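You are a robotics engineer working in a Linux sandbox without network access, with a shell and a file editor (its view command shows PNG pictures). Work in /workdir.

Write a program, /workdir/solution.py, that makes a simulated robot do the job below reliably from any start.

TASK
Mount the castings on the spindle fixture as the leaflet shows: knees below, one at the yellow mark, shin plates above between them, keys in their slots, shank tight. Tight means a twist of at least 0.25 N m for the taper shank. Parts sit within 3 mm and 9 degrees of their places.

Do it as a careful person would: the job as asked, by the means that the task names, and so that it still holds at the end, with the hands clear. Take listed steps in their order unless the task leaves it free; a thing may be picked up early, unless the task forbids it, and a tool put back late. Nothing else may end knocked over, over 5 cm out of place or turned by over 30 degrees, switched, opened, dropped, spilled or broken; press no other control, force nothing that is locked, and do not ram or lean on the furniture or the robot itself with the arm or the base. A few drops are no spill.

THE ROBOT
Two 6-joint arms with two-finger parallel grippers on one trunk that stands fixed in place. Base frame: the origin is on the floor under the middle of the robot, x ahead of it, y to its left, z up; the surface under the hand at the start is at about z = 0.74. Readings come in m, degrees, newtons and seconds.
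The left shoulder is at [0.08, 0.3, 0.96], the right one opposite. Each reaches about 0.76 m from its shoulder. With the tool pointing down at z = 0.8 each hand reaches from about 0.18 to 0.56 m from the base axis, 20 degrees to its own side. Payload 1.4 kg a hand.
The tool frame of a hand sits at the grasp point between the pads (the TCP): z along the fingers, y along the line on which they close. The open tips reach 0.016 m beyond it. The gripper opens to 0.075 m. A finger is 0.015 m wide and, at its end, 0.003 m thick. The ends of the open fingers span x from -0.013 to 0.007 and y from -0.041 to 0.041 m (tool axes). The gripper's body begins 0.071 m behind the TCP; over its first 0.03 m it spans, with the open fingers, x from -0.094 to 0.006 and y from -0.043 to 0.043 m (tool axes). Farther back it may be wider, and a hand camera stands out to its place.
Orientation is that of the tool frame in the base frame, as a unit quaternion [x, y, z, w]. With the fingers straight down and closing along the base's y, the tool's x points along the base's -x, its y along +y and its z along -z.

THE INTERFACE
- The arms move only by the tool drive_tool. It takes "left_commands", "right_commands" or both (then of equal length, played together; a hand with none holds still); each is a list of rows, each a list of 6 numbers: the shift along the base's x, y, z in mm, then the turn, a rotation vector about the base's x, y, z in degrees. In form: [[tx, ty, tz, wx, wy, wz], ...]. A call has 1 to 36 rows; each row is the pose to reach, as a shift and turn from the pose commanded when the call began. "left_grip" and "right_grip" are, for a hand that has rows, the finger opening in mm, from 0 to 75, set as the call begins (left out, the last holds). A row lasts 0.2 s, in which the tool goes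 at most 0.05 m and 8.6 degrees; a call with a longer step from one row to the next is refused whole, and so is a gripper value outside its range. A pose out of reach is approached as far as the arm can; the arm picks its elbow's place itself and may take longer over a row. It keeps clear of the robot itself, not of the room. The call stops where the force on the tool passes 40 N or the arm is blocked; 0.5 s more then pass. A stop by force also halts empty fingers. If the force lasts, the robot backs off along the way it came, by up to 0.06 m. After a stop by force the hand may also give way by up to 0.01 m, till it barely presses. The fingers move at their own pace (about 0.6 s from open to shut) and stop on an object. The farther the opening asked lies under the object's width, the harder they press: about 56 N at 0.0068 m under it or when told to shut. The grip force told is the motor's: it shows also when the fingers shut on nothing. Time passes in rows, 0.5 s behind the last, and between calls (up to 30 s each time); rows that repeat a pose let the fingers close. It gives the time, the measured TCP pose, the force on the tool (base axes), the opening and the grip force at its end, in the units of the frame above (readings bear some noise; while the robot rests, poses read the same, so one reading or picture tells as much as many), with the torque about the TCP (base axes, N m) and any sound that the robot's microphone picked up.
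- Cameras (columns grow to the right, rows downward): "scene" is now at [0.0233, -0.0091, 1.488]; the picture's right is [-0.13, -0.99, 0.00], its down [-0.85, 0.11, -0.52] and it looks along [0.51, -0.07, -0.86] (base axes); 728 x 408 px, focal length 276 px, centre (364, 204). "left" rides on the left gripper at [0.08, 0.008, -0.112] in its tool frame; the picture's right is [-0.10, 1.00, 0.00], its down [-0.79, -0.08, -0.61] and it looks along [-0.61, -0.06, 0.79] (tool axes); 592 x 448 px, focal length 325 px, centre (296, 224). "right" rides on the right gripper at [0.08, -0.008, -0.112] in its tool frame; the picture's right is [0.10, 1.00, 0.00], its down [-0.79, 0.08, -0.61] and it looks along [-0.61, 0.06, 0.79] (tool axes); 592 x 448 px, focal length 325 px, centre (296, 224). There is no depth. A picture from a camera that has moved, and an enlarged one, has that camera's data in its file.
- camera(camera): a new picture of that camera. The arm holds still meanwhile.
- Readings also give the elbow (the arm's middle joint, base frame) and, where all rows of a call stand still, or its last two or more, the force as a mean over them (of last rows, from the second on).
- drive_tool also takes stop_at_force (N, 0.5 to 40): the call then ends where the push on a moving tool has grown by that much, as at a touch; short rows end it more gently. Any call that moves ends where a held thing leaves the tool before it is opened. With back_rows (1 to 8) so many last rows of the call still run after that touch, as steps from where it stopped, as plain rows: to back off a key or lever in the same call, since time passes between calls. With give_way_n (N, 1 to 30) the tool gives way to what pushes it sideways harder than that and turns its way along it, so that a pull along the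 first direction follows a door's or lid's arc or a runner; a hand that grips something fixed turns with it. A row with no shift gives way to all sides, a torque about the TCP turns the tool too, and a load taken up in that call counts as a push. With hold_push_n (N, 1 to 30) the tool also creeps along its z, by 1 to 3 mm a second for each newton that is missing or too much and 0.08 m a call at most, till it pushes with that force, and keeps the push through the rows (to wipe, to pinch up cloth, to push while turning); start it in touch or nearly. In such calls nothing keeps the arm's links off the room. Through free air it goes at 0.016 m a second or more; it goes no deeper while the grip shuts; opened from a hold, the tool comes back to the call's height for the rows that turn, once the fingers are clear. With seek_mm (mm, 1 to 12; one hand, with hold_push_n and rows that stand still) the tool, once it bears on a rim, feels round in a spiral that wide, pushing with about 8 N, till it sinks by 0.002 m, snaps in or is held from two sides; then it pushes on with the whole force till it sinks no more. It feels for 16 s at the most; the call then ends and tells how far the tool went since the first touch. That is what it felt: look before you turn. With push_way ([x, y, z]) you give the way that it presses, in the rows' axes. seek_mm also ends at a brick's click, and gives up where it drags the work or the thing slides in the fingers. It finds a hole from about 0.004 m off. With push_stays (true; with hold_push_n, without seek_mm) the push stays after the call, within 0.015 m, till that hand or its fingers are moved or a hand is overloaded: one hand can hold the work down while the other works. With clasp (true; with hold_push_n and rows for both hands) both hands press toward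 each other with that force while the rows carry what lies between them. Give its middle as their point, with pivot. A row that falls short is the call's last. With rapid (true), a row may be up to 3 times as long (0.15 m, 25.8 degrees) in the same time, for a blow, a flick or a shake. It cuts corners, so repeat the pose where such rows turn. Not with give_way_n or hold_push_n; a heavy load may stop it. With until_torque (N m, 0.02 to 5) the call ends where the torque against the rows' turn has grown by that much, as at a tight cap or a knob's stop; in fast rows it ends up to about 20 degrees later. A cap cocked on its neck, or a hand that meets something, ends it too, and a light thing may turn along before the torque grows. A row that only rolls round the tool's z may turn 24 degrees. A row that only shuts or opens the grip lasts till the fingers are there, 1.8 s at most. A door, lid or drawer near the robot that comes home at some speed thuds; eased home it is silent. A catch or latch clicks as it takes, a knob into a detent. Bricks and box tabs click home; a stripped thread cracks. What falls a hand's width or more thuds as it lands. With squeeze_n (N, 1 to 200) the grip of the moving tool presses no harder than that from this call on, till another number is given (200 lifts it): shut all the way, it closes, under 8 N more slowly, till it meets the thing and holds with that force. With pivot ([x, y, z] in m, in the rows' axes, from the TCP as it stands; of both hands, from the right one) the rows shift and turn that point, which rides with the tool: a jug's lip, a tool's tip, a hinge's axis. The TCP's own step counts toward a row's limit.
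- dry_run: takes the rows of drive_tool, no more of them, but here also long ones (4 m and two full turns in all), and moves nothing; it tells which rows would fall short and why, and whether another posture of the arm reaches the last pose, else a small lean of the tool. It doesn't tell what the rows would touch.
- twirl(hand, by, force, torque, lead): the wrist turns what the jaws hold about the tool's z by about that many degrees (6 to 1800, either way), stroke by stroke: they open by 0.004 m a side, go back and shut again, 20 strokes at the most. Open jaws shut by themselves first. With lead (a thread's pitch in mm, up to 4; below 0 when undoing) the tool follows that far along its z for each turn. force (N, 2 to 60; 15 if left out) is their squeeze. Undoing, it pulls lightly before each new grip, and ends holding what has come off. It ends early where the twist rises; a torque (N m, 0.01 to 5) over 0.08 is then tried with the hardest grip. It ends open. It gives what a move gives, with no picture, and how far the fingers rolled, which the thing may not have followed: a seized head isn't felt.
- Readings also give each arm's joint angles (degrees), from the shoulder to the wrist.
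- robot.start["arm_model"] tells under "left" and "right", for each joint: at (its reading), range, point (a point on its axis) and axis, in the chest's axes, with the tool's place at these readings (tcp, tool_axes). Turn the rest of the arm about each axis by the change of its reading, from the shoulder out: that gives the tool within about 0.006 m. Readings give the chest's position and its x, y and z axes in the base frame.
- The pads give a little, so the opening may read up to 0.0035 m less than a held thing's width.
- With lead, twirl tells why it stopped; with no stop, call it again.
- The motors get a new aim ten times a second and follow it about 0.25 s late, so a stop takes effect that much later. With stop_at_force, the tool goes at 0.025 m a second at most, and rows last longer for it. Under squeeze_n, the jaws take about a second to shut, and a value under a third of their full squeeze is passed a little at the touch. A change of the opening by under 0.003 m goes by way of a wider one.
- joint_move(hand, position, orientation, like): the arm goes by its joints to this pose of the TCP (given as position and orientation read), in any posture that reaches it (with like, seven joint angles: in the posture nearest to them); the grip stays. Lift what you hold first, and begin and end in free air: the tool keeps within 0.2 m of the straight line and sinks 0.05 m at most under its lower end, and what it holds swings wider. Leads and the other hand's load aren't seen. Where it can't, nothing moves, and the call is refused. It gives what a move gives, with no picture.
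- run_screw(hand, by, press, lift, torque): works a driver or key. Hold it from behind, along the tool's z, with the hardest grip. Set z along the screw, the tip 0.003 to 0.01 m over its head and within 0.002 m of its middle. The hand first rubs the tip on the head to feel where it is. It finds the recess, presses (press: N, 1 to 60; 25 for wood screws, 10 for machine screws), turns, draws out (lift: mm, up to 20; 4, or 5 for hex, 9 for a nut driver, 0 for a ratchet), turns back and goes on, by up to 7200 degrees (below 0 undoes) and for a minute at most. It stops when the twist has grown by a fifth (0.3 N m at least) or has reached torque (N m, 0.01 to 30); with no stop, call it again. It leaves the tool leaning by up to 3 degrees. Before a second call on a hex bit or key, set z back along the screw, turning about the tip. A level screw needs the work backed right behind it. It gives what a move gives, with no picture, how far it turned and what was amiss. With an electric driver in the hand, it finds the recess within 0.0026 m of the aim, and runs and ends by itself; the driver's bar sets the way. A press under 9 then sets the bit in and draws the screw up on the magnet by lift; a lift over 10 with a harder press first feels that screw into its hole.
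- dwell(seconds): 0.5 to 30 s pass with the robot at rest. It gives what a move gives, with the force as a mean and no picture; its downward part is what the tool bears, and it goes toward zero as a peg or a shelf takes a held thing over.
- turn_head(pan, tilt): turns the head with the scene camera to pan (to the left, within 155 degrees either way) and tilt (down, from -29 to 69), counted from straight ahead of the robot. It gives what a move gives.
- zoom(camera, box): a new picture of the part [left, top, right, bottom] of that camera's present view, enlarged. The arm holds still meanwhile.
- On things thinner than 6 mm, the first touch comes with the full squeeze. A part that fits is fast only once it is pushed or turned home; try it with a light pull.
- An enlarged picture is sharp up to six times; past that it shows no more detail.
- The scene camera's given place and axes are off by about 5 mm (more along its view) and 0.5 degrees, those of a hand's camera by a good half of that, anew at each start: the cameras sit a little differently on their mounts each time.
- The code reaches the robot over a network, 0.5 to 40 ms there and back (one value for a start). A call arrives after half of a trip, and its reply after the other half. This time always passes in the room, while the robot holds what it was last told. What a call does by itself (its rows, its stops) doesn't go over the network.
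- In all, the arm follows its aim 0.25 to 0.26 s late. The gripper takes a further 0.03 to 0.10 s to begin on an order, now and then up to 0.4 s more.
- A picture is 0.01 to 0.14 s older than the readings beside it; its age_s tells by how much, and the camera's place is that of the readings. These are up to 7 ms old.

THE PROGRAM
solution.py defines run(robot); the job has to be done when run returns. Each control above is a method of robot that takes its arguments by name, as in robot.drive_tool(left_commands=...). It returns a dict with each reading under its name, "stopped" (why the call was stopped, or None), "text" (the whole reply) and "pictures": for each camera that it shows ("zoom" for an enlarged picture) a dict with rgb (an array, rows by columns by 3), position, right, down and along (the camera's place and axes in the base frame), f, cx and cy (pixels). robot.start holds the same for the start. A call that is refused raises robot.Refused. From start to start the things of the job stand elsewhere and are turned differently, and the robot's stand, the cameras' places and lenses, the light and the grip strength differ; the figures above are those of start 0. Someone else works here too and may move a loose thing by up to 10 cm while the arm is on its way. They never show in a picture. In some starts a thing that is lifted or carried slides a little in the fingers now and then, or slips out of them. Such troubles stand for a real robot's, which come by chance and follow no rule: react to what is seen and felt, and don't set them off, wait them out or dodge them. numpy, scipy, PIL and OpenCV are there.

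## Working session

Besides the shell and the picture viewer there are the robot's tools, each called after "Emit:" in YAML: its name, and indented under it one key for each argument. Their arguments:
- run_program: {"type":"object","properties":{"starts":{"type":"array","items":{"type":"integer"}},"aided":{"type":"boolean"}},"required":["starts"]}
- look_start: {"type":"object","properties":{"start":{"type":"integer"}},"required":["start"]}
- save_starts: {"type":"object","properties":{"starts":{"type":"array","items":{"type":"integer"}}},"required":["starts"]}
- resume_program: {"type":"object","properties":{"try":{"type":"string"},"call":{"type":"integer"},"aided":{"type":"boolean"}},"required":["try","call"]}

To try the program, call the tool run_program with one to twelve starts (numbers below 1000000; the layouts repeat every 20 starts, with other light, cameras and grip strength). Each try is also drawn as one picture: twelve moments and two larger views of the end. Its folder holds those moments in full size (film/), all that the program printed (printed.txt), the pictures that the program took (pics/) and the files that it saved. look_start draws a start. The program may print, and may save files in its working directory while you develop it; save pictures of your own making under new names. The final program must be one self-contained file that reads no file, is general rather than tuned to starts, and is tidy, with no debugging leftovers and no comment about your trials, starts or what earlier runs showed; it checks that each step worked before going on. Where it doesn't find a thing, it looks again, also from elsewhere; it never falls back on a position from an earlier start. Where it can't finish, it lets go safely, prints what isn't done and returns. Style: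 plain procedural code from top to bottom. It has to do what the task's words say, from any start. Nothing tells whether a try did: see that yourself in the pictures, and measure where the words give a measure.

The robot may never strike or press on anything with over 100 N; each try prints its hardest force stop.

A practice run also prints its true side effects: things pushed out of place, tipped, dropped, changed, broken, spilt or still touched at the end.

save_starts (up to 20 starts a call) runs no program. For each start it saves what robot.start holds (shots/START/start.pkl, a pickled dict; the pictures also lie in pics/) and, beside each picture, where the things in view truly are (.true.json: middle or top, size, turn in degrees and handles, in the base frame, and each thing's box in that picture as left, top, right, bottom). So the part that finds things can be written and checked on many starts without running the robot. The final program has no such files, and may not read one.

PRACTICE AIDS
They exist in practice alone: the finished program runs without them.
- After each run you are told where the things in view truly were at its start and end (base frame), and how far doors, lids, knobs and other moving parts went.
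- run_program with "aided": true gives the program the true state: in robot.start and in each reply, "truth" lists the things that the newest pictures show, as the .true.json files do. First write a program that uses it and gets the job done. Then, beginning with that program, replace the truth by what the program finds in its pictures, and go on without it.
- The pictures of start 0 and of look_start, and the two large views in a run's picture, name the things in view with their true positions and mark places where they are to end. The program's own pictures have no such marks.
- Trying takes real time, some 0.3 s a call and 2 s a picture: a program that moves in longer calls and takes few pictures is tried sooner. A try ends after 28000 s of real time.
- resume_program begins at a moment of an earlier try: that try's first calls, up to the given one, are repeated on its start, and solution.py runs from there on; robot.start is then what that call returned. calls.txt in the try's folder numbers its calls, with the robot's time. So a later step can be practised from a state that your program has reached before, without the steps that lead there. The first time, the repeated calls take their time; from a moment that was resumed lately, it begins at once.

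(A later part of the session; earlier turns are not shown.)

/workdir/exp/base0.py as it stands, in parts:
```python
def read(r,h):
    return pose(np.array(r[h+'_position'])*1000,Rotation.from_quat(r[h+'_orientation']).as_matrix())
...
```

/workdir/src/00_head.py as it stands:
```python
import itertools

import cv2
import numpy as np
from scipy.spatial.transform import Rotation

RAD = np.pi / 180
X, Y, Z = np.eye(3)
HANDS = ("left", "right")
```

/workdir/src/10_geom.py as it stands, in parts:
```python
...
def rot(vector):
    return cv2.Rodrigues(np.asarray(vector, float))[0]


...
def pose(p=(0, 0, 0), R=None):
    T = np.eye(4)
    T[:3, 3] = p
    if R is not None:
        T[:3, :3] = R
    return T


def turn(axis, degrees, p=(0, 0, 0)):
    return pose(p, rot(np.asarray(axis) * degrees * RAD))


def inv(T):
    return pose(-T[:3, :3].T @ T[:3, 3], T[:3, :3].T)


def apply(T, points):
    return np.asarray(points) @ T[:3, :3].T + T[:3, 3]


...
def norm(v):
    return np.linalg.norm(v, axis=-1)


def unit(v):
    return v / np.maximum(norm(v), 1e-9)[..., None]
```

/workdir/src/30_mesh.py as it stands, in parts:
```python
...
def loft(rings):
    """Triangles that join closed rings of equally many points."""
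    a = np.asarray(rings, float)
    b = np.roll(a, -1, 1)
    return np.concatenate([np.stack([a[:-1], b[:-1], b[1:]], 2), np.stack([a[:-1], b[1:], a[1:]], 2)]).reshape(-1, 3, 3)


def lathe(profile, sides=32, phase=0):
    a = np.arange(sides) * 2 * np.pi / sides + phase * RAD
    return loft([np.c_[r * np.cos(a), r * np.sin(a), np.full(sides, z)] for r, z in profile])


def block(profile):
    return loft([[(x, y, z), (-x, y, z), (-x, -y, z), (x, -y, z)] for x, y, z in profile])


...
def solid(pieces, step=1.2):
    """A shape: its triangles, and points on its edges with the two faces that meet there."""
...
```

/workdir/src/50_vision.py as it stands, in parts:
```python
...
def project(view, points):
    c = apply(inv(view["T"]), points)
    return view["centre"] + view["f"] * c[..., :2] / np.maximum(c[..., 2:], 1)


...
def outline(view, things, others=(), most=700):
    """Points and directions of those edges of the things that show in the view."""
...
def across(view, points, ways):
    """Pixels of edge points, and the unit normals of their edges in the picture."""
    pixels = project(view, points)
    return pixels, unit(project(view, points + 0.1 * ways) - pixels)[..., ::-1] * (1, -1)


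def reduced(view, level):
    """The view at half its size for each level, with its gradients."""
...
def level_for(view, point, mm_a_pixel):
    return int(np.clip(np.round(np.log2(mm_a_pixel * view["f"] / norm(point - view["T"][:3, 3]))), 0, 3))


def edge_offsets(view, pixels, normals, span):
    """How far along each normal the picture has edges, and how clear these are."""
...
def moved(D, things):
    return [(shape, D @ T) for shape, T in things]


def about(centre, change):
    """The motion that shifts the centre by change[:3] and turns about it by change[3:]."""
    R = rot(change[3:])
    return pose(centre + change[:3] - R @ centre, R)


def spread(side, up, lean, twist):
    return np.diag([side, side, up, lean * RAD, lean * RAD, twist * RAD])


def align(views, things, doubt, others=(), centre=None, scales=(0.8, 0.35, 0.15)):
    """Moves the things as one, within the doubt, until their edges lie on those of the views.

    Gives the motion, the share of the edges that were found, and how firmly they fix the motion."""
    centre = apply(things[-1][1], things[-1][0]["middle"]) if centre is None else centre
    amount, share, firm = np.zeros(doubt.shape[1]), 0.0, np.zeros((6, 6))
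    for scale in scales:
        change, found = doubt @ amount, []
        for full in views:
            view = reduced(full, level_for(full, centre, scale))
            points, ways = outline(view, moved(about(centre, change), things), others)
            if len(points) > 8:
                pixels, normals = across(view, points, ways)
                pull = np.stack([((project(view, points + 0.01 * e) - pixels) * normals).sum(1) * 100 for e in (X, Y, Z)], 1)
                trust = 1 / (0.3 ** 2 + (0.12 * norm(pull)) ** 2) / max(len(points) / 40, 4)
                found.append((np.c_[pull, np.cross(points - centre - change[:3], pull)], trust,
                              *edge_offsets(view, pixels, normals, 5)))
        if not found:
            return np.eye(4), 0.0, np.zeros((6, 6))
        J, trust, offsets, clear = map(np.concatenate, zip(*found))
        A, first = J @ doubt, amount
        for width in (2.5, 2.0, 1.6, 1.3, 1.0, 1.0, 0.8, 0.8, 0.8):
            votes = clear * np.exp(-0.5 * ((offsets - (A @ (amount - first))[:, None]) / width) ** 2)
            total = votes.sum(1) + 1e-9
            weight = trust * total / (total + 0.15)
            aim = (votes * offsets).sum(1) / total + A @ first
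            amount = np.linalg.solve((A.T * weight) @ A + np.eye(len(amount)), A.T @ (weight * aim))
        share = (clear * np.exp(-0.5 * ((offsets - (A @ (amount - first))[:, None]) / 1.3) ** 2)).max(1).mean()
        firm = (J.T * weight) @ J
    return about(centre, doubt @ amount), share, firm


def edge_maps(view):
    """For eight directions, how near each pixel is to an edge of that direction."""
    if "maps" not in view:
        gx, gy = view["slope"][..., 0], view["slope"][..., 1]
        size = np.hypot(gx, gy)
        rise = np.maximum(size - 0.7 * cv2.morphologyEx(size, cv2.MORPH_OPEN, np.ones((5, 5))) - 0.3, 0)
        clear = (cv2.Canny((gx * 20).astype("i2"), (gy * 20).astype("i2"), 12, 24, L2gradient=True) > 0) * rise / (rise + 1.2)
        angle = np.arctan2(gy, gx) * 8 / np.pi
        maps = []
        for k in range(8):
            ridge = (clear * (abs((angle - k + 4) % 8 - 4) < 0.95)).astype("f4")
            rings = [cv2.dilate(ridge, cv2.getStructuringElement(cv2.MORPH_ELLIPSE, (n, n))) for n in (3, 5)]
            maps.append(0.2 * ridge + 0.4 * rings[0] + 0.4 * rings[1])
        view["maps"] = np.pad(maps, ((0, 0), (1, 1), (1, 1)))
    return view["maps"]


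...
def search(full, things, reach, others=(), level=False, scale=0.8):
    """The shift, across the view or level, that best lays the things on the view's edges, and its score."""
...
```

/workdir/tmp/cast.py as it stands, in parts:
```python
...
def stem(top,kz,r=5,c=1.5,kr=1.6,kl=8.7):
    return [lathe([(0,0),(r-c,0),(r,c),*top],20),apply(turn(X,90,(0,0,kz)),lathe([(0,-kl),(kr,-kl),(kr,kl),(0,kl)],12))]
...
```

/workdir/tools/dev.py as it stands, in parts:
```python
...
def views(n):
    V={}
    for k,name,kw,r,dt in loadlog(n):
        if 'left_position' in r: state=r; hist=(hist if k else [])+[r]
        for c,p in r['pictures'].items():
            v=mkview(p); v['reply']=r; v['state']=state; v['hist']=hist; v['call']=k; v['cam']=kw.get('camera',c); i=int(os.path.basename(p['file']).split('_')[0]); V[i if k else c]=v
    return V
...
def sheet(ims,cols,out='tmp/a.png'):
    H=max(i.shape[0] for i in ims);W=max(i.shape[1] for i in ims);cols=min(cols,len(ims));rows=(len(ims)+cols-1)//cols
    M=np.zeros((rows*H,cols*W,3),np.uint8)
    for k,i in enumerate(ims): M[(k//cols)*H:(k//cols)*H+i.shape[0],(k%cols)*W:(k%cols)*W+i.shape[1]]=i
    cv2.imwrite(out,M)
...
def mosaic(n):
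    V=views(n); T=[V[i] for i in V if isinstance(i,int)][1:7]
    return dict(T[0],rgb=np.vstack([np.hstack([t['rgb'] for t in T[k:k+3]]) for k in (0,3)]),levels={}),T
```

View /workdir/tmp/a.png

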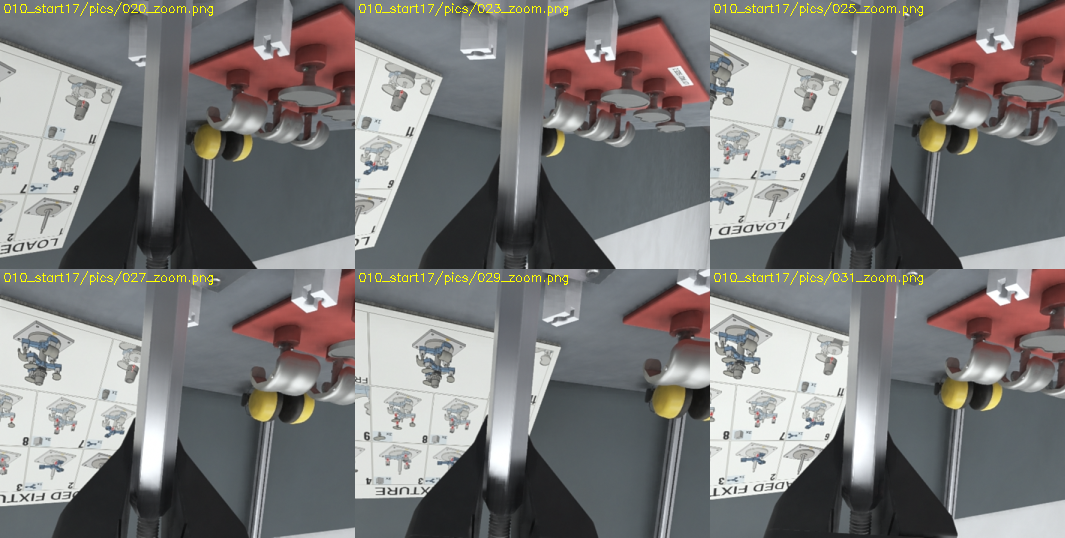

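```bash
cd /workdir; cat > tmp/t.py <<'E'
exec(open('/workdir/tools/dev.py').read())
fs=sorted(glob.glob('runs/010_start17/pics/*.png'))[-6:]
sheet([cv2.resize(cv2.imread(f)[100:440,200:340],None,fx=1.6,fy=1.2) for f in fs],6)
E
python3 tmp/t.py; ls runs/010_start17/film
```

```text
00_0s.png
01_6s.png
02_6s.png
03_10s.png
04_10s.png
05_15s.png
06_15s.png
07_20s.png
08_20s.png
09_26s.png
10_26s.png
11_26s.png
```

View /workdir/tmp/a.png

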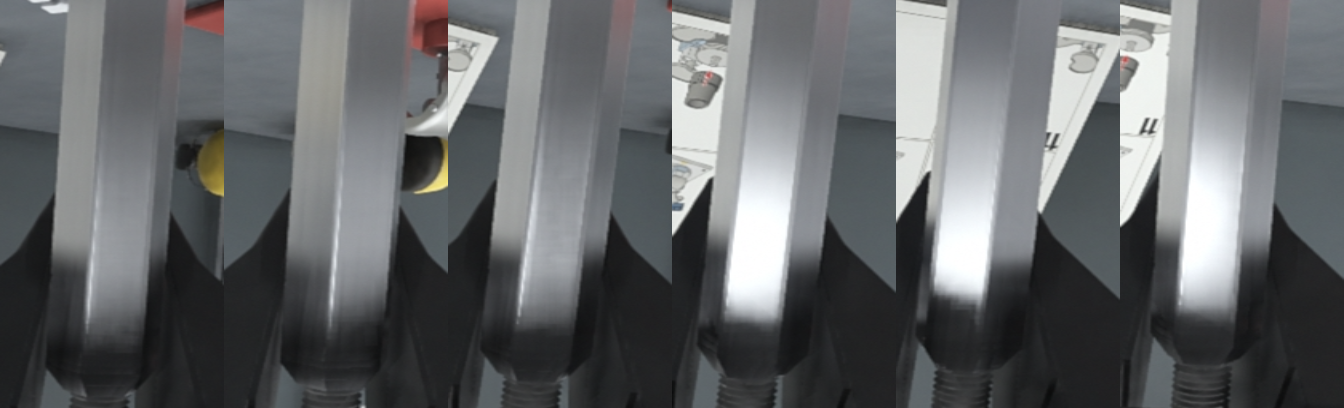

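```bash
cd /workdir
cat > src/40_parts.py <<'E'
# ---------------------------------------------------------------- the parts (mm, origin in the middle of the underside)

def ring(inner, outer, height, chamfer):
    return [lathe([(inner, 0), (outer - chamfer, 0), (outer, chamfer), (outer, height - chamfer),
                   (outer - chamfer, height), (inner, height), (inner, 0)])]


def fixture_pieces():
    heads = [lathe([(5.2, 10), (5.2, 11.2), (0, 11.2)], 12) + (x, y, 0) for x in (-70.2, 70.2) for y in (-70.2, 70.2)]
    return [box((-85, -85, 1), (85, 85, 9.8)), *heads,
            lathe([(63, 9.8), (62, 9.8), (62, 21.2), (19.9, 21.2), (19.9, 28), (0, 28)], 48),
            lathe([(10, 28), (9.24, 28), (9.24, 158), (6.3, 163.3), (0, 163.3)], 6),
            lathe([(4.6, 163.3), (4.6, 191.2), (4, 192.2), (0, 192.2)], 16)]


def tray_pieces():
    cup = lathe([(13.7, 8), (12.7, 8), (12.7, 23), (5.6, 23), (5.6, 8)], 20)
    return [box((-80, -128, 0), (80, 128, 8)), *(cup + (x, y, 0) for x, y, _ in CUPS)]


def deck_pieces():
    arm = box((15, -8.9, 0), (55.5, 8.9, 13.5))
    pocket = block([(0, 0, 0), (13.85, 16.47, 0), (13.85, 16.47, 17.5), (10.5, 12.85, 17.5), (10.5, 12.85, 3.8), (0, 0, 3.8)])
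    return [lathe([(9.53, 0), (20.96, 0), (20.96, 25), (9.53, 25), (9.53, 0)], 6),
            *(apply(turn(Z, a), piece) for a in (0, 120, 240) for piece in (arm, pocket + X * POCKET_RADIUS))]


def bush_pieces():
    slot, floor = 2.38, 27.9
    angles = np.linspace(1, -1, 7) * np.arccos(slot / 5.86)
    bore = 5.86 * np.c_[np.cos(angles), -np.sin(angles)]
    wall = np.array([(slot, -12), (9.5, -12), (9.5, -4), (9.5, 0), (9.5, 4), (9.5, 12), (slot, 12)])
    halves = [np.c_[points[[0, *range(7), 6]], [min(z, floor)] + [z] * 7 + [min(z, floor)]] for points, z in
              ((wall * 0, 0), (wall, 0), (wall, floor), (wall, 34), (bore, 34), (bore, floor), (bore, 10), (bore * 0, 10))]
    return [loft([np.r_[half, half * (-1, -1, 1)] for half in halves])]


def stem_pieces(top):
    key = lathe([(0, -8.7), (1.6, -8.7), (1.6, 8.7), (0, 8.7)], 10)
    return [lathe([(0, 0), (3.5, 0), (5, 1.5), *top], 16), apply(turn(X, 90, (0, 0, 18.3)), key)]


def knee_pieces():
    """A shell that is round outside and boxed inside, with its notch towards +x, on a keyed stem."""
    s = np.array([0, 0.12, 0.4, 0.7, 1, 1.25, 1.5, 1.75, 2, 2.25, 2.5, 2.93, 3, 3.25, 3.5, 3.75, 4, 4.4, 4.8, 5])
    inner = np.c_[np.interp(s, range(6), [-18.4, -18.4, -7.8, 6.5, 20, 20]), np.interp(s, range(6), [-11.3, 5.8, 17, 17, 7.5, -6])]
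    thickness = (24 - norm(inner)) * np.r_[0.52, np.ones(18), 0.63]
    widths, notches = [14.8, 18.5, 24.4] + [25.3] * 15 + [24.4, 16.1], [0] * 12 + [7.2] + [6.2] * 5 + [8.25, 11.1]
    sections = []
    for p, t, width, notch, groove in zip(inner, thickness, widths, notches, np.minimum(2 * s, 2)):
        drop = np.r_[t * np.array([0.9, 0.21, 0.04]) if notch else groove * np.array([1, 0.9, 0.5]), t * np.array([0, 0.02, 0.15, 0.9, 1, 1])]
        x, z = (p + unit(p) * (t - drop)[:, None]).T
        sections.append(np.c_[x, notch + (width - notch) * np.array([0, 0.08, 0.25, 0.55, 0.78, 0.93, 1, 1, 0]), z + 42])
    first, last = (np.where([1, 0, 1], section[-1], section) for section in (sections[0], sections[-1]))
    half = loft([first, *sections, last])
    half = half[(half[..., 1] > 0).any(1)]
    return [half[:, ::-1], half * (1, -1, 1), *stem_pieces([(5, 60)])]


def shin_pieces():
    """A plate with its notch towards +x, on a keyed stem."""
    r = np.array([13.1, 14.25, 15.8, 19.8, 23.9, 25.6, 27.3, 28.6, 29.6, 29.5, 28.9, 27.6, 25.9, 24, 22.1, 20.65, 19.5, 18.75, 18.5])
    r, a = np.r_[r, r[-2:0:-1]], np.arange(36) * 10 * RAD
    edge = np.c_[r * np.cos(a) - 0.95, r * np.sin(a)]
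    rim = edge - 2 * unit(np.roll(edge, -1, 0) - np.roll(edge, 1, 0))[:, ::-1] * (1, -1)
    layers = ((edge * 0, 39.7), (edge, 39.7), (edge, 44), (rim, 44), (rim, 42.8), (rim * 0, 42.8))
    return [loft([np.c_[points, np.full(36, z)] for points, z in layers]), *stem_pieces([(5, 28.5), (6.8, 39.7)])]


POCKET_RADIUS = 69.0
CUPS = [(x, y, 8) for x in (-40, 40) for y in (-85, 0, 85)]
MARK = np.array([-76.0, 0, 10])
SHAPES = dict(fixture=solid(fixture_pieces(), 1.6), tray=solid(tray_pieces(), 2), deck=solid(deck_pieces()),
              bush=solid(bush_pieces(), 0.8), knee=solid(knee_pieces(), 1), shin=solid(shin_pieces(), 0.8),
              spacer=solid(ring(10.4, 14, 65, 0), 0.8), collar=solid(ring(10.3, 21, 22, 0), 0.8),
              flange=solid(ring(5.8, 27, 11, 0), 0.8),
              shank=solid([lathe([(5.4, 0), (20.7, 0), (20.7, 19.5), (18.3, 20), (16.3, 50), (12.5, 50), (12.5, 22), (5.4, 22), (5.4, 0)])], 0.8))
ROUND = 24
SYMMETRY = dict(fixture=1, tray=2, deck=3, bush=2, knee=1, shin=1, spacer=ROUND, collar=ROUND, flange=ROUND, shank=ROUND)
COUNT = dict(fixture=1, tray=1, deck=2, flange=1, shank=1, collar=1, spacer=1, bush=6, shin=3, knee=3)
E
cat > tmp/t.py <<'E'
exec(open('/workdir/tools/dev.py').read())
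ims=[]
for n,P in (((9,0),(550,271)),((9,2),(599,193)),((9,5),(455,7)),((10,13),(583,328)),((10,15),(765,322)),((10,16),(610,81)),((9,7),(570,90)),((9,1),(643,94))):
    m,T=mosaic(n); u,v=project(m,np.r_[P,775]).astype(int); v=max(v,100)
    ims.append(cv2.resize(m['rgb'][v-100:v+100,u-100:u+100,::-1],None,fx=2,fy=2,interpolation=cv2.INTER_CUBIC))
sheet(ims,4)
for k,s in SHAPES.items():
    t=time.time(); P,W=outline(m,[(s,pose((500,0,740)))],(),150); print(k,len(s['faces']),len(s['points']),len(P),round((time.time()-t)*1e3,1),end='; ')
E
python3 tmp/t.py
```

```text
fixture 714 3127 150 7.2; tray 976 3223 150 4.7; deck 192 2664 150 1.3; bush 168 994 150 0.6; knee 808 5140 150 1.2; shin 440 2182 150 4.0; spacer 256 5588 150 1.0; collar 256 2258 150 0.6; flange 256 1391 150 0.7; shank 512 4959 150 1.2; 
```

View /workdir/tmp/a.png

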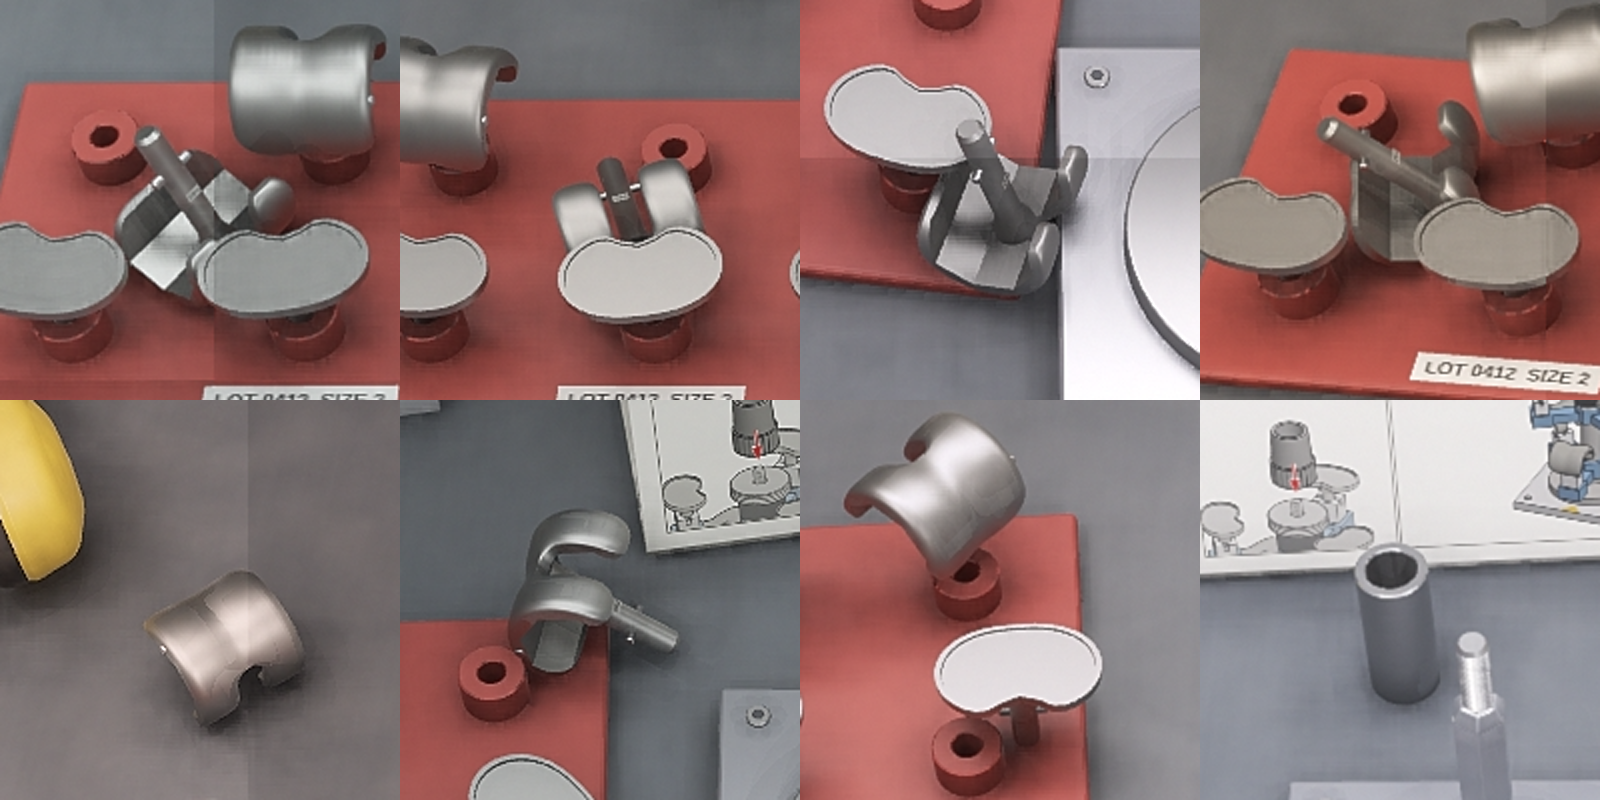

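```bash
cd /workdir; cat > src/55_find.py <<'E'
# ---------------------------------------------------------------- finding the parts on the table

TABLE = 740.0


def things(parts):
    return [(SHAPES[part["kind"]], part["T"]) for part in parts]


def middle(part):
    return apply(part["T"], SHAPES[part["kind"]]["middle"])


def on_level(view, pixels, z):
    """Where the rays through the pixels come down to the height z."""
    rays = np.c_[(pixels - view["centre"]) / view["f"], np.ones(len(pixels))] @ view["T"][:3, :3].T
    return view["T"][:3, 3] + rays * (z - view["T"][2, 3]) / rays[:, 2:]


def stitched(tiles):
    """Two rows of three enlargements as one view, with their exposures evened out."""
    def join(a, b):
        return np.concatenate([a, b * np.median(a[-2:].sum(0) / (b[:2].sum(0) + 0.1), 0)])
    rows = [functools.reduce(join, [tile["rgb"].astype("f4").swapaxes(0, 1) for tile in tiles[k:k + 3]]).swapaxes(0, 1) for k in (0, 3)]
    return dict(tiles[0], rgb=join(*rows), levels={})


def covered(view, parts, grow):
    """The pixels that the parts cover."""
    mask = np.zeros(view["rgb"].shape[:2], "u1")
    for shape, T in things(parts):
        for face in project(view, apply(T, shape["faces"])).round().astype("i4"):
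            cv2.fillConvexPoly(mask, face, 1)
    return cv2.dilate(mask, np.ones((grow, grow))) > 0


def telltales(view, kind):
    """The pixels at which a part of this kind may be: by its colour, or else by any edge."""
    red, green, blue = cv2.split(view["rgb"] / np.median(view["rgb"][::8, ::8], (0, 1)))
    if kind == "fixture":
        return (green > 1.15 * blue) & (red > 1.15 * blue)
    if kind == "tray":
        return red > 1.25 * green
    if kind == "deck":
        return blue > 1.12 * red
    return cv2.morphologyEx((norm(view["slope"]) > 7).astype("u1"), cv2.MORPH_CLOSE, np.ones((9, 9))) > 0


def spots(full, kind, known):
    """Places within reach where something shows that the known parts don't account for."""
    view = reduced(full, 1)
    mask = cv2.morphologyEx((telltales(view, kind) & ~covered(view, known, 5)).astype("u1"), cv2.MORPH_OPEN, np.ones((3, 3)))
    count, labels, stats, _ = cv2.connectedComponentsWithStats(cv2.morphologyEx(mask, cv2.MORPH_CLOSE, np.ones((7, 7))))
    shape, found = SHAPES[kind], []
    for k in np.flatnonzero(stats[1:, 4] > 25) + 1:
        points = on_level(view, np.argwhere(labels == k)[:, ::-1], TABLE + (MARK if kind == "fixture" else shape["middle"])[2])
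        points = points[(points[:, 0] > 215) & (points[:, 0] < 800) & (abs(points[:, 1]) < 750)]
        while len(points) > 25:
            centre = points[points[:, 0].argmin()]
            for _ in range(4):
                near = norm(points - centre) < shape["radius"] + 8
                centre = points[near].mean(0)
            found += [centre] * int(near.sum() > (25 if kind == "fixture" else 0.06 * shape["radius"] ** 2))
            points = points[~near]
    return found


def resting(kind, R, spot, known):
    """The pose of a part that is turned by R and rests with its middle over the spot."""
    ground = TABLE
    for part in known:
        half, top = dict(fixture=((85, 85), 10), tray=((80, 128), 8)).get(part["kind"], ((0, 0), 0))
        if (abs(apply(inv(part["T"]), spot)[:2]) < half).all():
            ground = TABLE + top
    shape = SHAPES[kind]
    return pose((*(spot - R @ shape["middle"])[:2], ground - (shape["corners"] @ R[2]).min()), R)


def attitudes(kind, fallen):
    """The ways in which a part may be turned: upright, or else lying in any other way."""
    step = dict(fixture=8, tray=5, deck=6).get(kind, 15)
    if not fallen:
        return [rot(Z * a * RAD) for a in range(0, 360 // SYMMETRY[kind], step)]
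    if kind in ("knee", "shin"):
        ups = [(lean, way) for lean in range(40, 181, 20) for way in np.linspace(0, 360, int(18 * np.sin(lean * RAD)) + 2)[1:]]
    else:
        ups = dict(bush=[(90, 0), (90, 90), (180, 0)], deck=[(180, 0)], shank=[(90, 0), (180, 0)]).get(kind, [(90, 0)])
    return [rot(Z * a * RAD) @ rot(Y * lean * RAD) @ rot(Z * way * RAD) for lean, way in ups for a in range(0, 360, step)]


def best_match(view, kind, spot, known, fallen=False):
    """The part of this kind that fits the view best near the spot."""
    shape, others = SHAPES[kind], things(known)
    large = shape["radius"] > 60
    trials = []
    for R in attitudes(kind, fallen):
        T = pose(spot - R @ MARK, R) if kind == "fixture" else resting(kind, R, spot, known)
        D, score = search(view, [(shape, T)], 40 if kind == "tray" else 22, others, True, 2.6 if large else 1.3)
        trials.append((score, D @ T))
    fits = []
    for score, T in sorted(trials, key=lambda trial: -trial[0])[:25 if fallen else 2]:
        for scales in ((2.6 if large or fallen else 1.3, 1.3), (1.3, 0.7, 0.7)):
            D, score, _ = align([view], [(shape, T)], spread(5, 2, 15, 15) if fallen else spread(5, 2, 1.5, 10), others, scales=scales)
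            T = D @ T
        fits.append(dict(kind=kind, T=T, score=score))
    return max(fits, key=lambda part: part["score"])
E
sed -i 's/^import itertools/import functools\nimport itertools/' src/00_head.py
cat >> tools/dev.py <<'E'
SURV=[(9,s) for s in range(12)]+[(10,s) for s in (13,15,16,17)]
def mosaic(n):
    V=views(n); return stitched([V[i] for i in V if isinstance(i,int)][1:7])
def yaw(T): return np.arctan2(T[1,0],T[0,0])/RAD
def desc(p): return '(%.0f,%.0f,%.0f y%.0f t%.0f)%.2f'%(*middle(p),yaw(p['T']),np.arccos(min(p['T'][2,2],1))/RAD,p.get('score',0))
cv2.setNumThreads(1)
E
cat > tmp/t.py <<'E'
exec(open('/workdir/tools/dev.py').read())
for n in SURV[:2]:
    v=mosaic(n); known=[]; print('==',n)
    for kind,c in COUNT.items():
        t=time.time(); S=spots(v,kind,known); t1=time.time()
        M=sorted([best_match(v,kind,s,known) for s in S],key=lambda p:-p['score'])
        print(kind,len(S),'%.1f %.1f'%(t1-t,time.time()-t1),*[desc(p) for p in M[:c]],'|',*[desc(p) for p in M[c:c+2]])
        known+=M[:c]
E
python3 tmp/t.py
```

```text
== (9, 0)
fixture 3 0.0 0.7 (498,-99,832 y0 t0)0.73 | (823,-574,834 y2 t4)0.19 (853,393,835 y19 t3)0.19
tray 1 0.0 0.2 (551,233,749 y-180 t0)0.56 |
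deck 2 0.0 0.2 (627,-465,742 y9 t0)0.77 (590,-197,744 y62 t1)0.76 |
flange 67 0.1 1.4 (315,-288,727 y2 t1)0.84 | (315,-288,727 y2 t1)0.84 (315,-288,727 y3 t1)0.84
shank 55 0.1 1.4 (345,-379,756 y3 t1)0.88 | (732,-103,766 y10 t3)0.39 (779,-275,766 y-4 t5)0.39
collar 78 0.1 1.3 (423,-251,745 y1 t1)0.89 | (766,-109,753 y0 t8)0.42 (751,-107,756 y15 t6)0.42
spacer 51 0.1 0.9 (317,-126,763 y4 t1)0.89 | (783,-280,771 y-14 t13)0.41 (231,-419,771 y-4 t3)0.38
bush 77 0.1 4.6 (430,273,759 y46 t2)0.75 (606,18,754 y145 t2)0.73 (391,-168,757 y70 t1)0.68 (478,57,755 y142 t1)0.68 (389,-109,757 y54 t1)0.66 (305,-23,755 y21 t1)0.64 | (216,-381,763 y27 t2)0.57 (802,-681,757 y47 t2)0.52
shin 41 0.1 5.2 (728,-104,761 y-101 t8)0.45 (748,-268,765 y91 t2)0.41 (782,-254,765 y-118 t8)0.38 | (763,-108,761 y-93 t9)0.34 (745,-591,763 y169 t1)0.33
knee 35 0.1 4.9 (585,232,786 y2 t3)0.56 (698,32,763 y8 t3)0.45 (756,6,772 y4 t2)0.39 | (727,-540,778 y-3 t3)0.39 (741,-310,776 y-11 t9)0.38
== (9, 1)
fixture 3 0.0 0.6 (497,52,829 y0 t0)0.72 | (819,-421,838 y3 t6)0.21 (842,531,835 y-12 t4)0.14
tray 1 0.0 0.2 (575,366,744 y3 t1)0.54 |
deck 2 0.0 0.1 (505,-101,741 y50 t1)0.80 (648,-341,741 y9 t1)0.74 |
flange 71 0.1 1.4 (475,-400,735 y8 t0)0.81 | (475,-400,735 y-1 t0)0.81 (734,-137,744 y-15 t15)0.39
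shank 57 0.1 1.5 (327,-115,756 y0 t1)0.87 | (776,-161,765 y11 t9)0.37 (641,92,767 y-1 t12)0.36
collar 84 0.1 1.3 (367,-300,743 y-1 t0)0.90 | (757,-133,752 y-6 t6)0.41 (748,21,751 y-21 t15)0.39
spacer 54 0.1 1.0 (642,96,762 y-7 t0)0.80 | (756,-124,772 y-3 t8)0.43 (721,-121,769 y21 t8)0.40
bush 83 0.1 4.8 (413,374,754 y154 t1)0.73 (374,17,753 y149 t1)0.72 (362,384,754 y161 t1)0.70 (394,466,752 y9 t1)0.69 (343,117,753 y-7 t0)0.67 (295,202,757 y138 t1)0.67 | (228,-325,760 y32 t1)0.61 (213,361,759 y152 t1)0.59
shin 43 0.1 5.2 (754,-155,760 y113 t11)0.44 (713,14,762 y61 t4)0.40 (712,-145,760 y50 t2)0.36 | (670,152,764 y4 t8)0.36 (802,138,767 y-14 t8)0.33
knee 41 0.1 5.4 (622,352,778 y-2 t3)0.57 (727,128,771 y5 t7)0.42 (698,155,764 y11 t4)0.42 | (716,-132,770 y-10 t5)0.39 (740,-446,770 y1 t21)0.37
```

```bash
cd /workdir; python3 - <<'E'
import re
s=open('src/50_vision.py').read()
old=s[s.index('def align('):s.index('def edge_maps')]
new='''def align(views, things, doubt, others=(), centre=None, scales=(0.8, 0.35, 0.15)):
    """Moves the things as one, within the doubt, until their edges lie on those of the views.

    Gives the motion, the share of the edges that were found, and how firmly they fix the motion.
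    Outlines may look a little swollen or shrunk: that is a seventh unknown beside the motion."""
    centre = apply(things[-1][1], things[-1][0]["middle"]) if centre is None else centre
    doubt = block_diag(doubt, 0.25)
    amount, share, firm = np.zeros(doubt.shape[1]), 0.0, np.zeros((7, 7))
    for scale in scales:
        change, found = doubt[:6] @ amount, []
        for full in views:
            view = reduced(full, level_for(full, centre, scale))
            points, ways = outline(view, moved(about(centre, change), things), [*others, *full.get("hands", ())])
            if len(points) > 8:
                pixels, normals = across(view, points, ways)
                pull = np.stack([((project(view, points + 0.01 * e) - pixels) * normals).sum(1) * 100 for e in (X, Y, Z)], 1)
                trust = 1 / (0.3 ** 2 + (0.12 * norm(pull)) ** 2) / max(len(points) / 40, 4)
                arms = points - centre - change[:3]
                found.append((np.c_[pull, np.cross(arms, pull), (arms * pull).sum(1) / norm(points.std(0))], trust,
                              *edge_offsets(view, pixels, normals, 5)))
        if not found:
            break
        J, trust, offsets, clear = map(np.concatenate, zip(*found))
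        A, first = J @ doubt, amount
        for width in (2.5, 2.0, 1.6, 1.3, 1.0, 1.0, 0.8, 0.8, 0.8):
            votes = clear * np.exp(-0.5 * ((offsets - (A @ (amount - first))[:, None]) / width) ** 2)
            total = votes.sum(1) + 1e-9
            weight = trust * total / (total + 0.15)
            aim = (votes * offsets).sum(1) / total + A @ first
            amount = np.linalg.solve((A.T * weight) @ A + np.eye(len(amount)), A.T @ (weight * aim))
        share = (clear * np.exp(-0.5 * ((offsets - (A @ (amount - first))[:, None]) / 1.3) ** 2)).max(1).mean()
        firm = (J.T * weight) @ J
    return about(centre, doubt[:6] @ amount), share, (firm - np.outer(firm[6], firm[6]) / (firm[6, 6] + 16))[:6, :6]


'''
open('src/50_vision.py','w').write(s.replace(old,new))
s=open('src/55_find.py').read()
old=s[s.index('def covered('):s.index('def resting')]
new='''def covered(view, parts, grow):
    """The pixels that the parts account for: all of a small part, the edges of one that may bear others."""
    mask = np.zeros(view["rgb"].shape[:2], "u1")
    for shape, T in things(parts) + view.get("hands", []):
        if shape is SHAPES["tray"] or shape is SHAPES["fixture"]:
            mask[tuple(project(view, outline(view, [(shape, T)], (), 3000)[0]).round().astype(int).T[::-1])] = 1
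        else:
            for face in project(view, apply(T, shape["faces"])).round().astype("i4"):
                cv2.fillConvexPoly(mask, face, 1)
    return cv2.dilate(mask, np.ones((grow, grow))) > 0


def patches(view, kind, known):
    """Patches of the kind's colour, or else of edges, that the known parts don't account for."""
    red, green, blue = cv2.split(view["rgb"] / np.median(view["rgb"][::8, ::8], (0, 1)))
    yellow = np.minimum(red, green) > 1.15 * blue
    mask = dict(fixture=yellow, tray=red > 1.25 * green, deck=blue > 1.12 * red).get(kind, norm(view["slope"]) > 6)
    mask = cv2.morphologyEx((mask & ~covered(view, known, 5)).astype("u1"), cv2.MORPH_CLOSE, np.ones((9, 9)))
    count, labels, stats, _ = cv2.connectedComponentsWithStats(mask)
    solid_mask = cv2.morphologyEx(mask, cv2.MORPH_OPEN, np.ones((3, 3))) > 0
    found = []
    for k in np.flatnonzero(stats[1:, 4] > 25) + 1:
        patch = labels == k
        foreign = patch[[0, -1]].any() or (patch & yellow).sum() > 300
        found.append((np.argwhere(patch & solid_mask)[:, ::-1], foreign))
    return found


def spots(full, kind, known):
    """Places within reach where a part of this kind may be, and whether something foreign shows there."""
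    view, shape, found = reduced(full, 1), SHAPES[kind], []
    for pixels, foreign in patches(view, kind, known):
        points = on_level(view, pixels, TABLE + (MARK if kind == "fixture" else shape["middle"])[2])
        points = points[(points[:, 0] > 215) & (points[:, 0] < 800) & (abs(points[:, 1]) < 750)]
        while len(points) > 25:
            centre = points[points[:, 0].argmin()]
            for _ in range(4):
                near = norm(points - centre) < shape["radius"] + 8
                centre = points[near].mean(0)
            if near.sum() > (25 if kind == "fixture" else 0.06 * shape["radius"] ** 2):
                found.append((centre, foreign))
            points = points[~near]
    return found


'''
open('src/55_find.py','w').write(s.replace(old,new))
s=open('src/00_head.py').read()
open('src/00_head.py','w').write(s.replace('from scipy.spatial.t','from scipy.linalg import block_diag\nfrom scipy.spatial import cKDTree\nfrom scipy.spatial.t'))
E
cat > tmp/t.py <<'E'
exec(open('/workdir/tools/dev.py').read())
from multiprocessing import Pool
def f(n):
    v=mosaic(n); known=[]; out=f'== {n} '; t=time.time()
    for kind,c in COUNT.items():
        S=spots(v,kind,known)
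        M=sorted([best_match(v,kind,s,known) for s,fo in S if not fo],key=lambda p:-p['score']); K=[]
        for p in M:
            if all(norm(middle(p)-middle(k))>20 for k in K): K.append(p)
        out+=kind[:3]+' '+' '.join('%.0f'%(100*p['score']) for p in K[:c])+'|'+' '.join('%.0f'%(100*p['score']) for p in K[c:c+1])+' '
        known+=[p for p in K[:c] if p['score']>.4]
    return out+'%.0fs'%(time.time()-t)+desc(known[0])
for o in Pool(2).map(f,SURV): print(o)
E
python3 tmp/t.py
```

```text
== (9, 0) fix 73| tra 56| dec 76 76| fla 86|39 sha 91|42 col 89|69 spa 90|34 bus 75 73 68 67 67 65|49 shi 49 40 34|32 kne 57 52 29|29 8s(498,-99,832 y0 t0)0.73
== (9, 1) fix 72| tra 54| dec 78 73| fla 82|45 sha 88|43 col 90|71 spa 30|28 bus 74 72 70 69 66 34|33 shi 70 35 32|28 kne 56 49 33|30 8s(497,52,829 y0 t1)0.72
== (9, 2) fix 74| tra 57| dec 80 77| fla 85|41 sha 90|40 col 90|72 spa 90|37 bus 76 72 69 69 67 65|40 shi 50 40 34|33 kne 59 57 42|32 7s(551,-108,829 y-0 t0)0.74
== (9, 3) fix 75| tra 49| dec 78 75| fla 85|41 sha 89|42 col 89|81 spa 80|35 bus 77 77 76 75 74 73|38 shi 64 48 31|30 kne 60 57 50|33 8s(502,-2,842 y0 t0)0.75
== (9, 4) fix 74| tra 51| dec 76 76| fla 85|45 sha 89|46 col 89|73 spa 85|33 bus 80 78 77 72 72 70|46 shi 49 45 35|34 kne 60 57 32|31 8s(507,98,829 y0 t0)0.74
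== (9, 5) fix 72| tra 53| dec 80 77| fla 85|46 sha 88|48 col 87|65 spa 90|35 bus 93 82 76 73 70 64|63 shi 67 41 41|29 kne 56 55 48|30 8s(453,-99,834 y0 t0)0.72
== (9, 6) fix 72| tra 52| dec 78 76| fla 44|38 sha 41|37 col 90|32 spa 89|40 bus 80 75 74 68 67 40|35 shi 68 67 32|29 kne 54 53 53|32 8s(514,-50,826 y0 t0)0.72
== (9, 7) fix 75| tra 53| dec 80 77| fla 82|38 sha 87|43 col 90|77 spa 90|39 bus 86 74 68 63 62 59|48 shi 66 40 38|34 kne 69 60 58|40 10s(556,-145,830 y0 t0)0.75
== (9, 8) fix 71| tra 51| dec 78 76| fla 88|47 sha 87|38 col 89|39 spa 78|39 bus 76 72 71 70 69 68|44 shi 69 66 64|35 kne 59 58 56|34 7s(505,1,827 y-0 t0)0.71
== (9, 9) fix 76| tra 57| dec 83 81| fla 88|42 sha 89|42 col 91|68 spa 86|45 bus 81 76 73 72 71 68|49 shi 70 52 44|37 kne 60 56 56|36 10s(493,-48,834 y-0 t0)0.76
== (9, 10) fix 72| tra 53| dec 79 77| fla 81|41 sha 86|41 col 70|32 spa 38|32 bus 75 73 68 68 67 67|44 shi 65 31 28|27 kne 53 52 52|31 7s(501,-100,829 y0 t0)0.72
== (9, 11) fix 75| tra 51| dec 80 79| fla 43|38 sha 89|42 col 91|72 spa 84|39 bus 78 74 72 71 68 42|36 shi 71 44 39|36 kne 58 57 55|29 7s(557,-68,830 y-1 t1)0.75
== (10, 13) fix 75| tra 52| dec 80 78| fla 81|36 sha 88|47 col 89|69 spa 33|32 bus 79 77 75 74 72 70|45 shi 70 41 32|30 kne 55 54 31|27 8s(508,2,833 y-0 t1)0.75
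== (10, 15) fix 76| tra 60| dec 81 78| fla 85|37 sha 88|45 col 90|70 spa 91|34 bus 78 75 72 71 69 66|41 shi 72 32 31|29 kne 54 54 46|36 8s(501,1,827 y0 t0)0.76
== (10, 16) fix 74| tra 54| dec 80 79| fla 85|44 sha 89|45 col 89|72 spa 91|37 bus 85 76 73 73 71 69|56 shi 72 67 38|36 kne 56 54 28|27 7s(508,-49,830 y0 t0)0.74
== (10, 17) fix 76| tra 50| dec 81 80| fla 86|38 sha 90|45 col 91|91 spa 91|38 bus 81 80 79 78 71 70|42 shi 74 73 39|35 kne 58 54 49|33 8s(457,-94,839 y1 t0)0.76
```

```bash
cd /workdir; cat > tmp/t.py <<'E'
exec(open('/workdir/tools/dev.py').read())
ims=[]
for n in (9,1),(9,6),(9,10),(9,11):
    v=mosaic(n); known=[]
    for kind in ('fixture','tray'):
        known.append(max([best_match(v,kind,s,known) for s,fo in spots(v,kind,known) if not fo],key=lambda p:p['score']))
    r=reduced(v,1); im=((r['rgb']/21)**2-10).clip(0,255).astype('u1')[:,:,::-1].copy()
    for px,fo in patches(r,'shin',known): im[px[:,1],px[:,0]]=(im[px[:,1],px[:,0]]*.5+np.array((0,0,127) if fo else (0,127,0))).astype('u1')
    for s,fo in spots(v,'shin',known): cv2.circle(im,project(r,s).astype(int),2,(255,0,255),-1)
    ims.append(im[:,100:1000])
sheet(ims,2)
E
python3 tmp/t.py
```

```text
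(no output)
```

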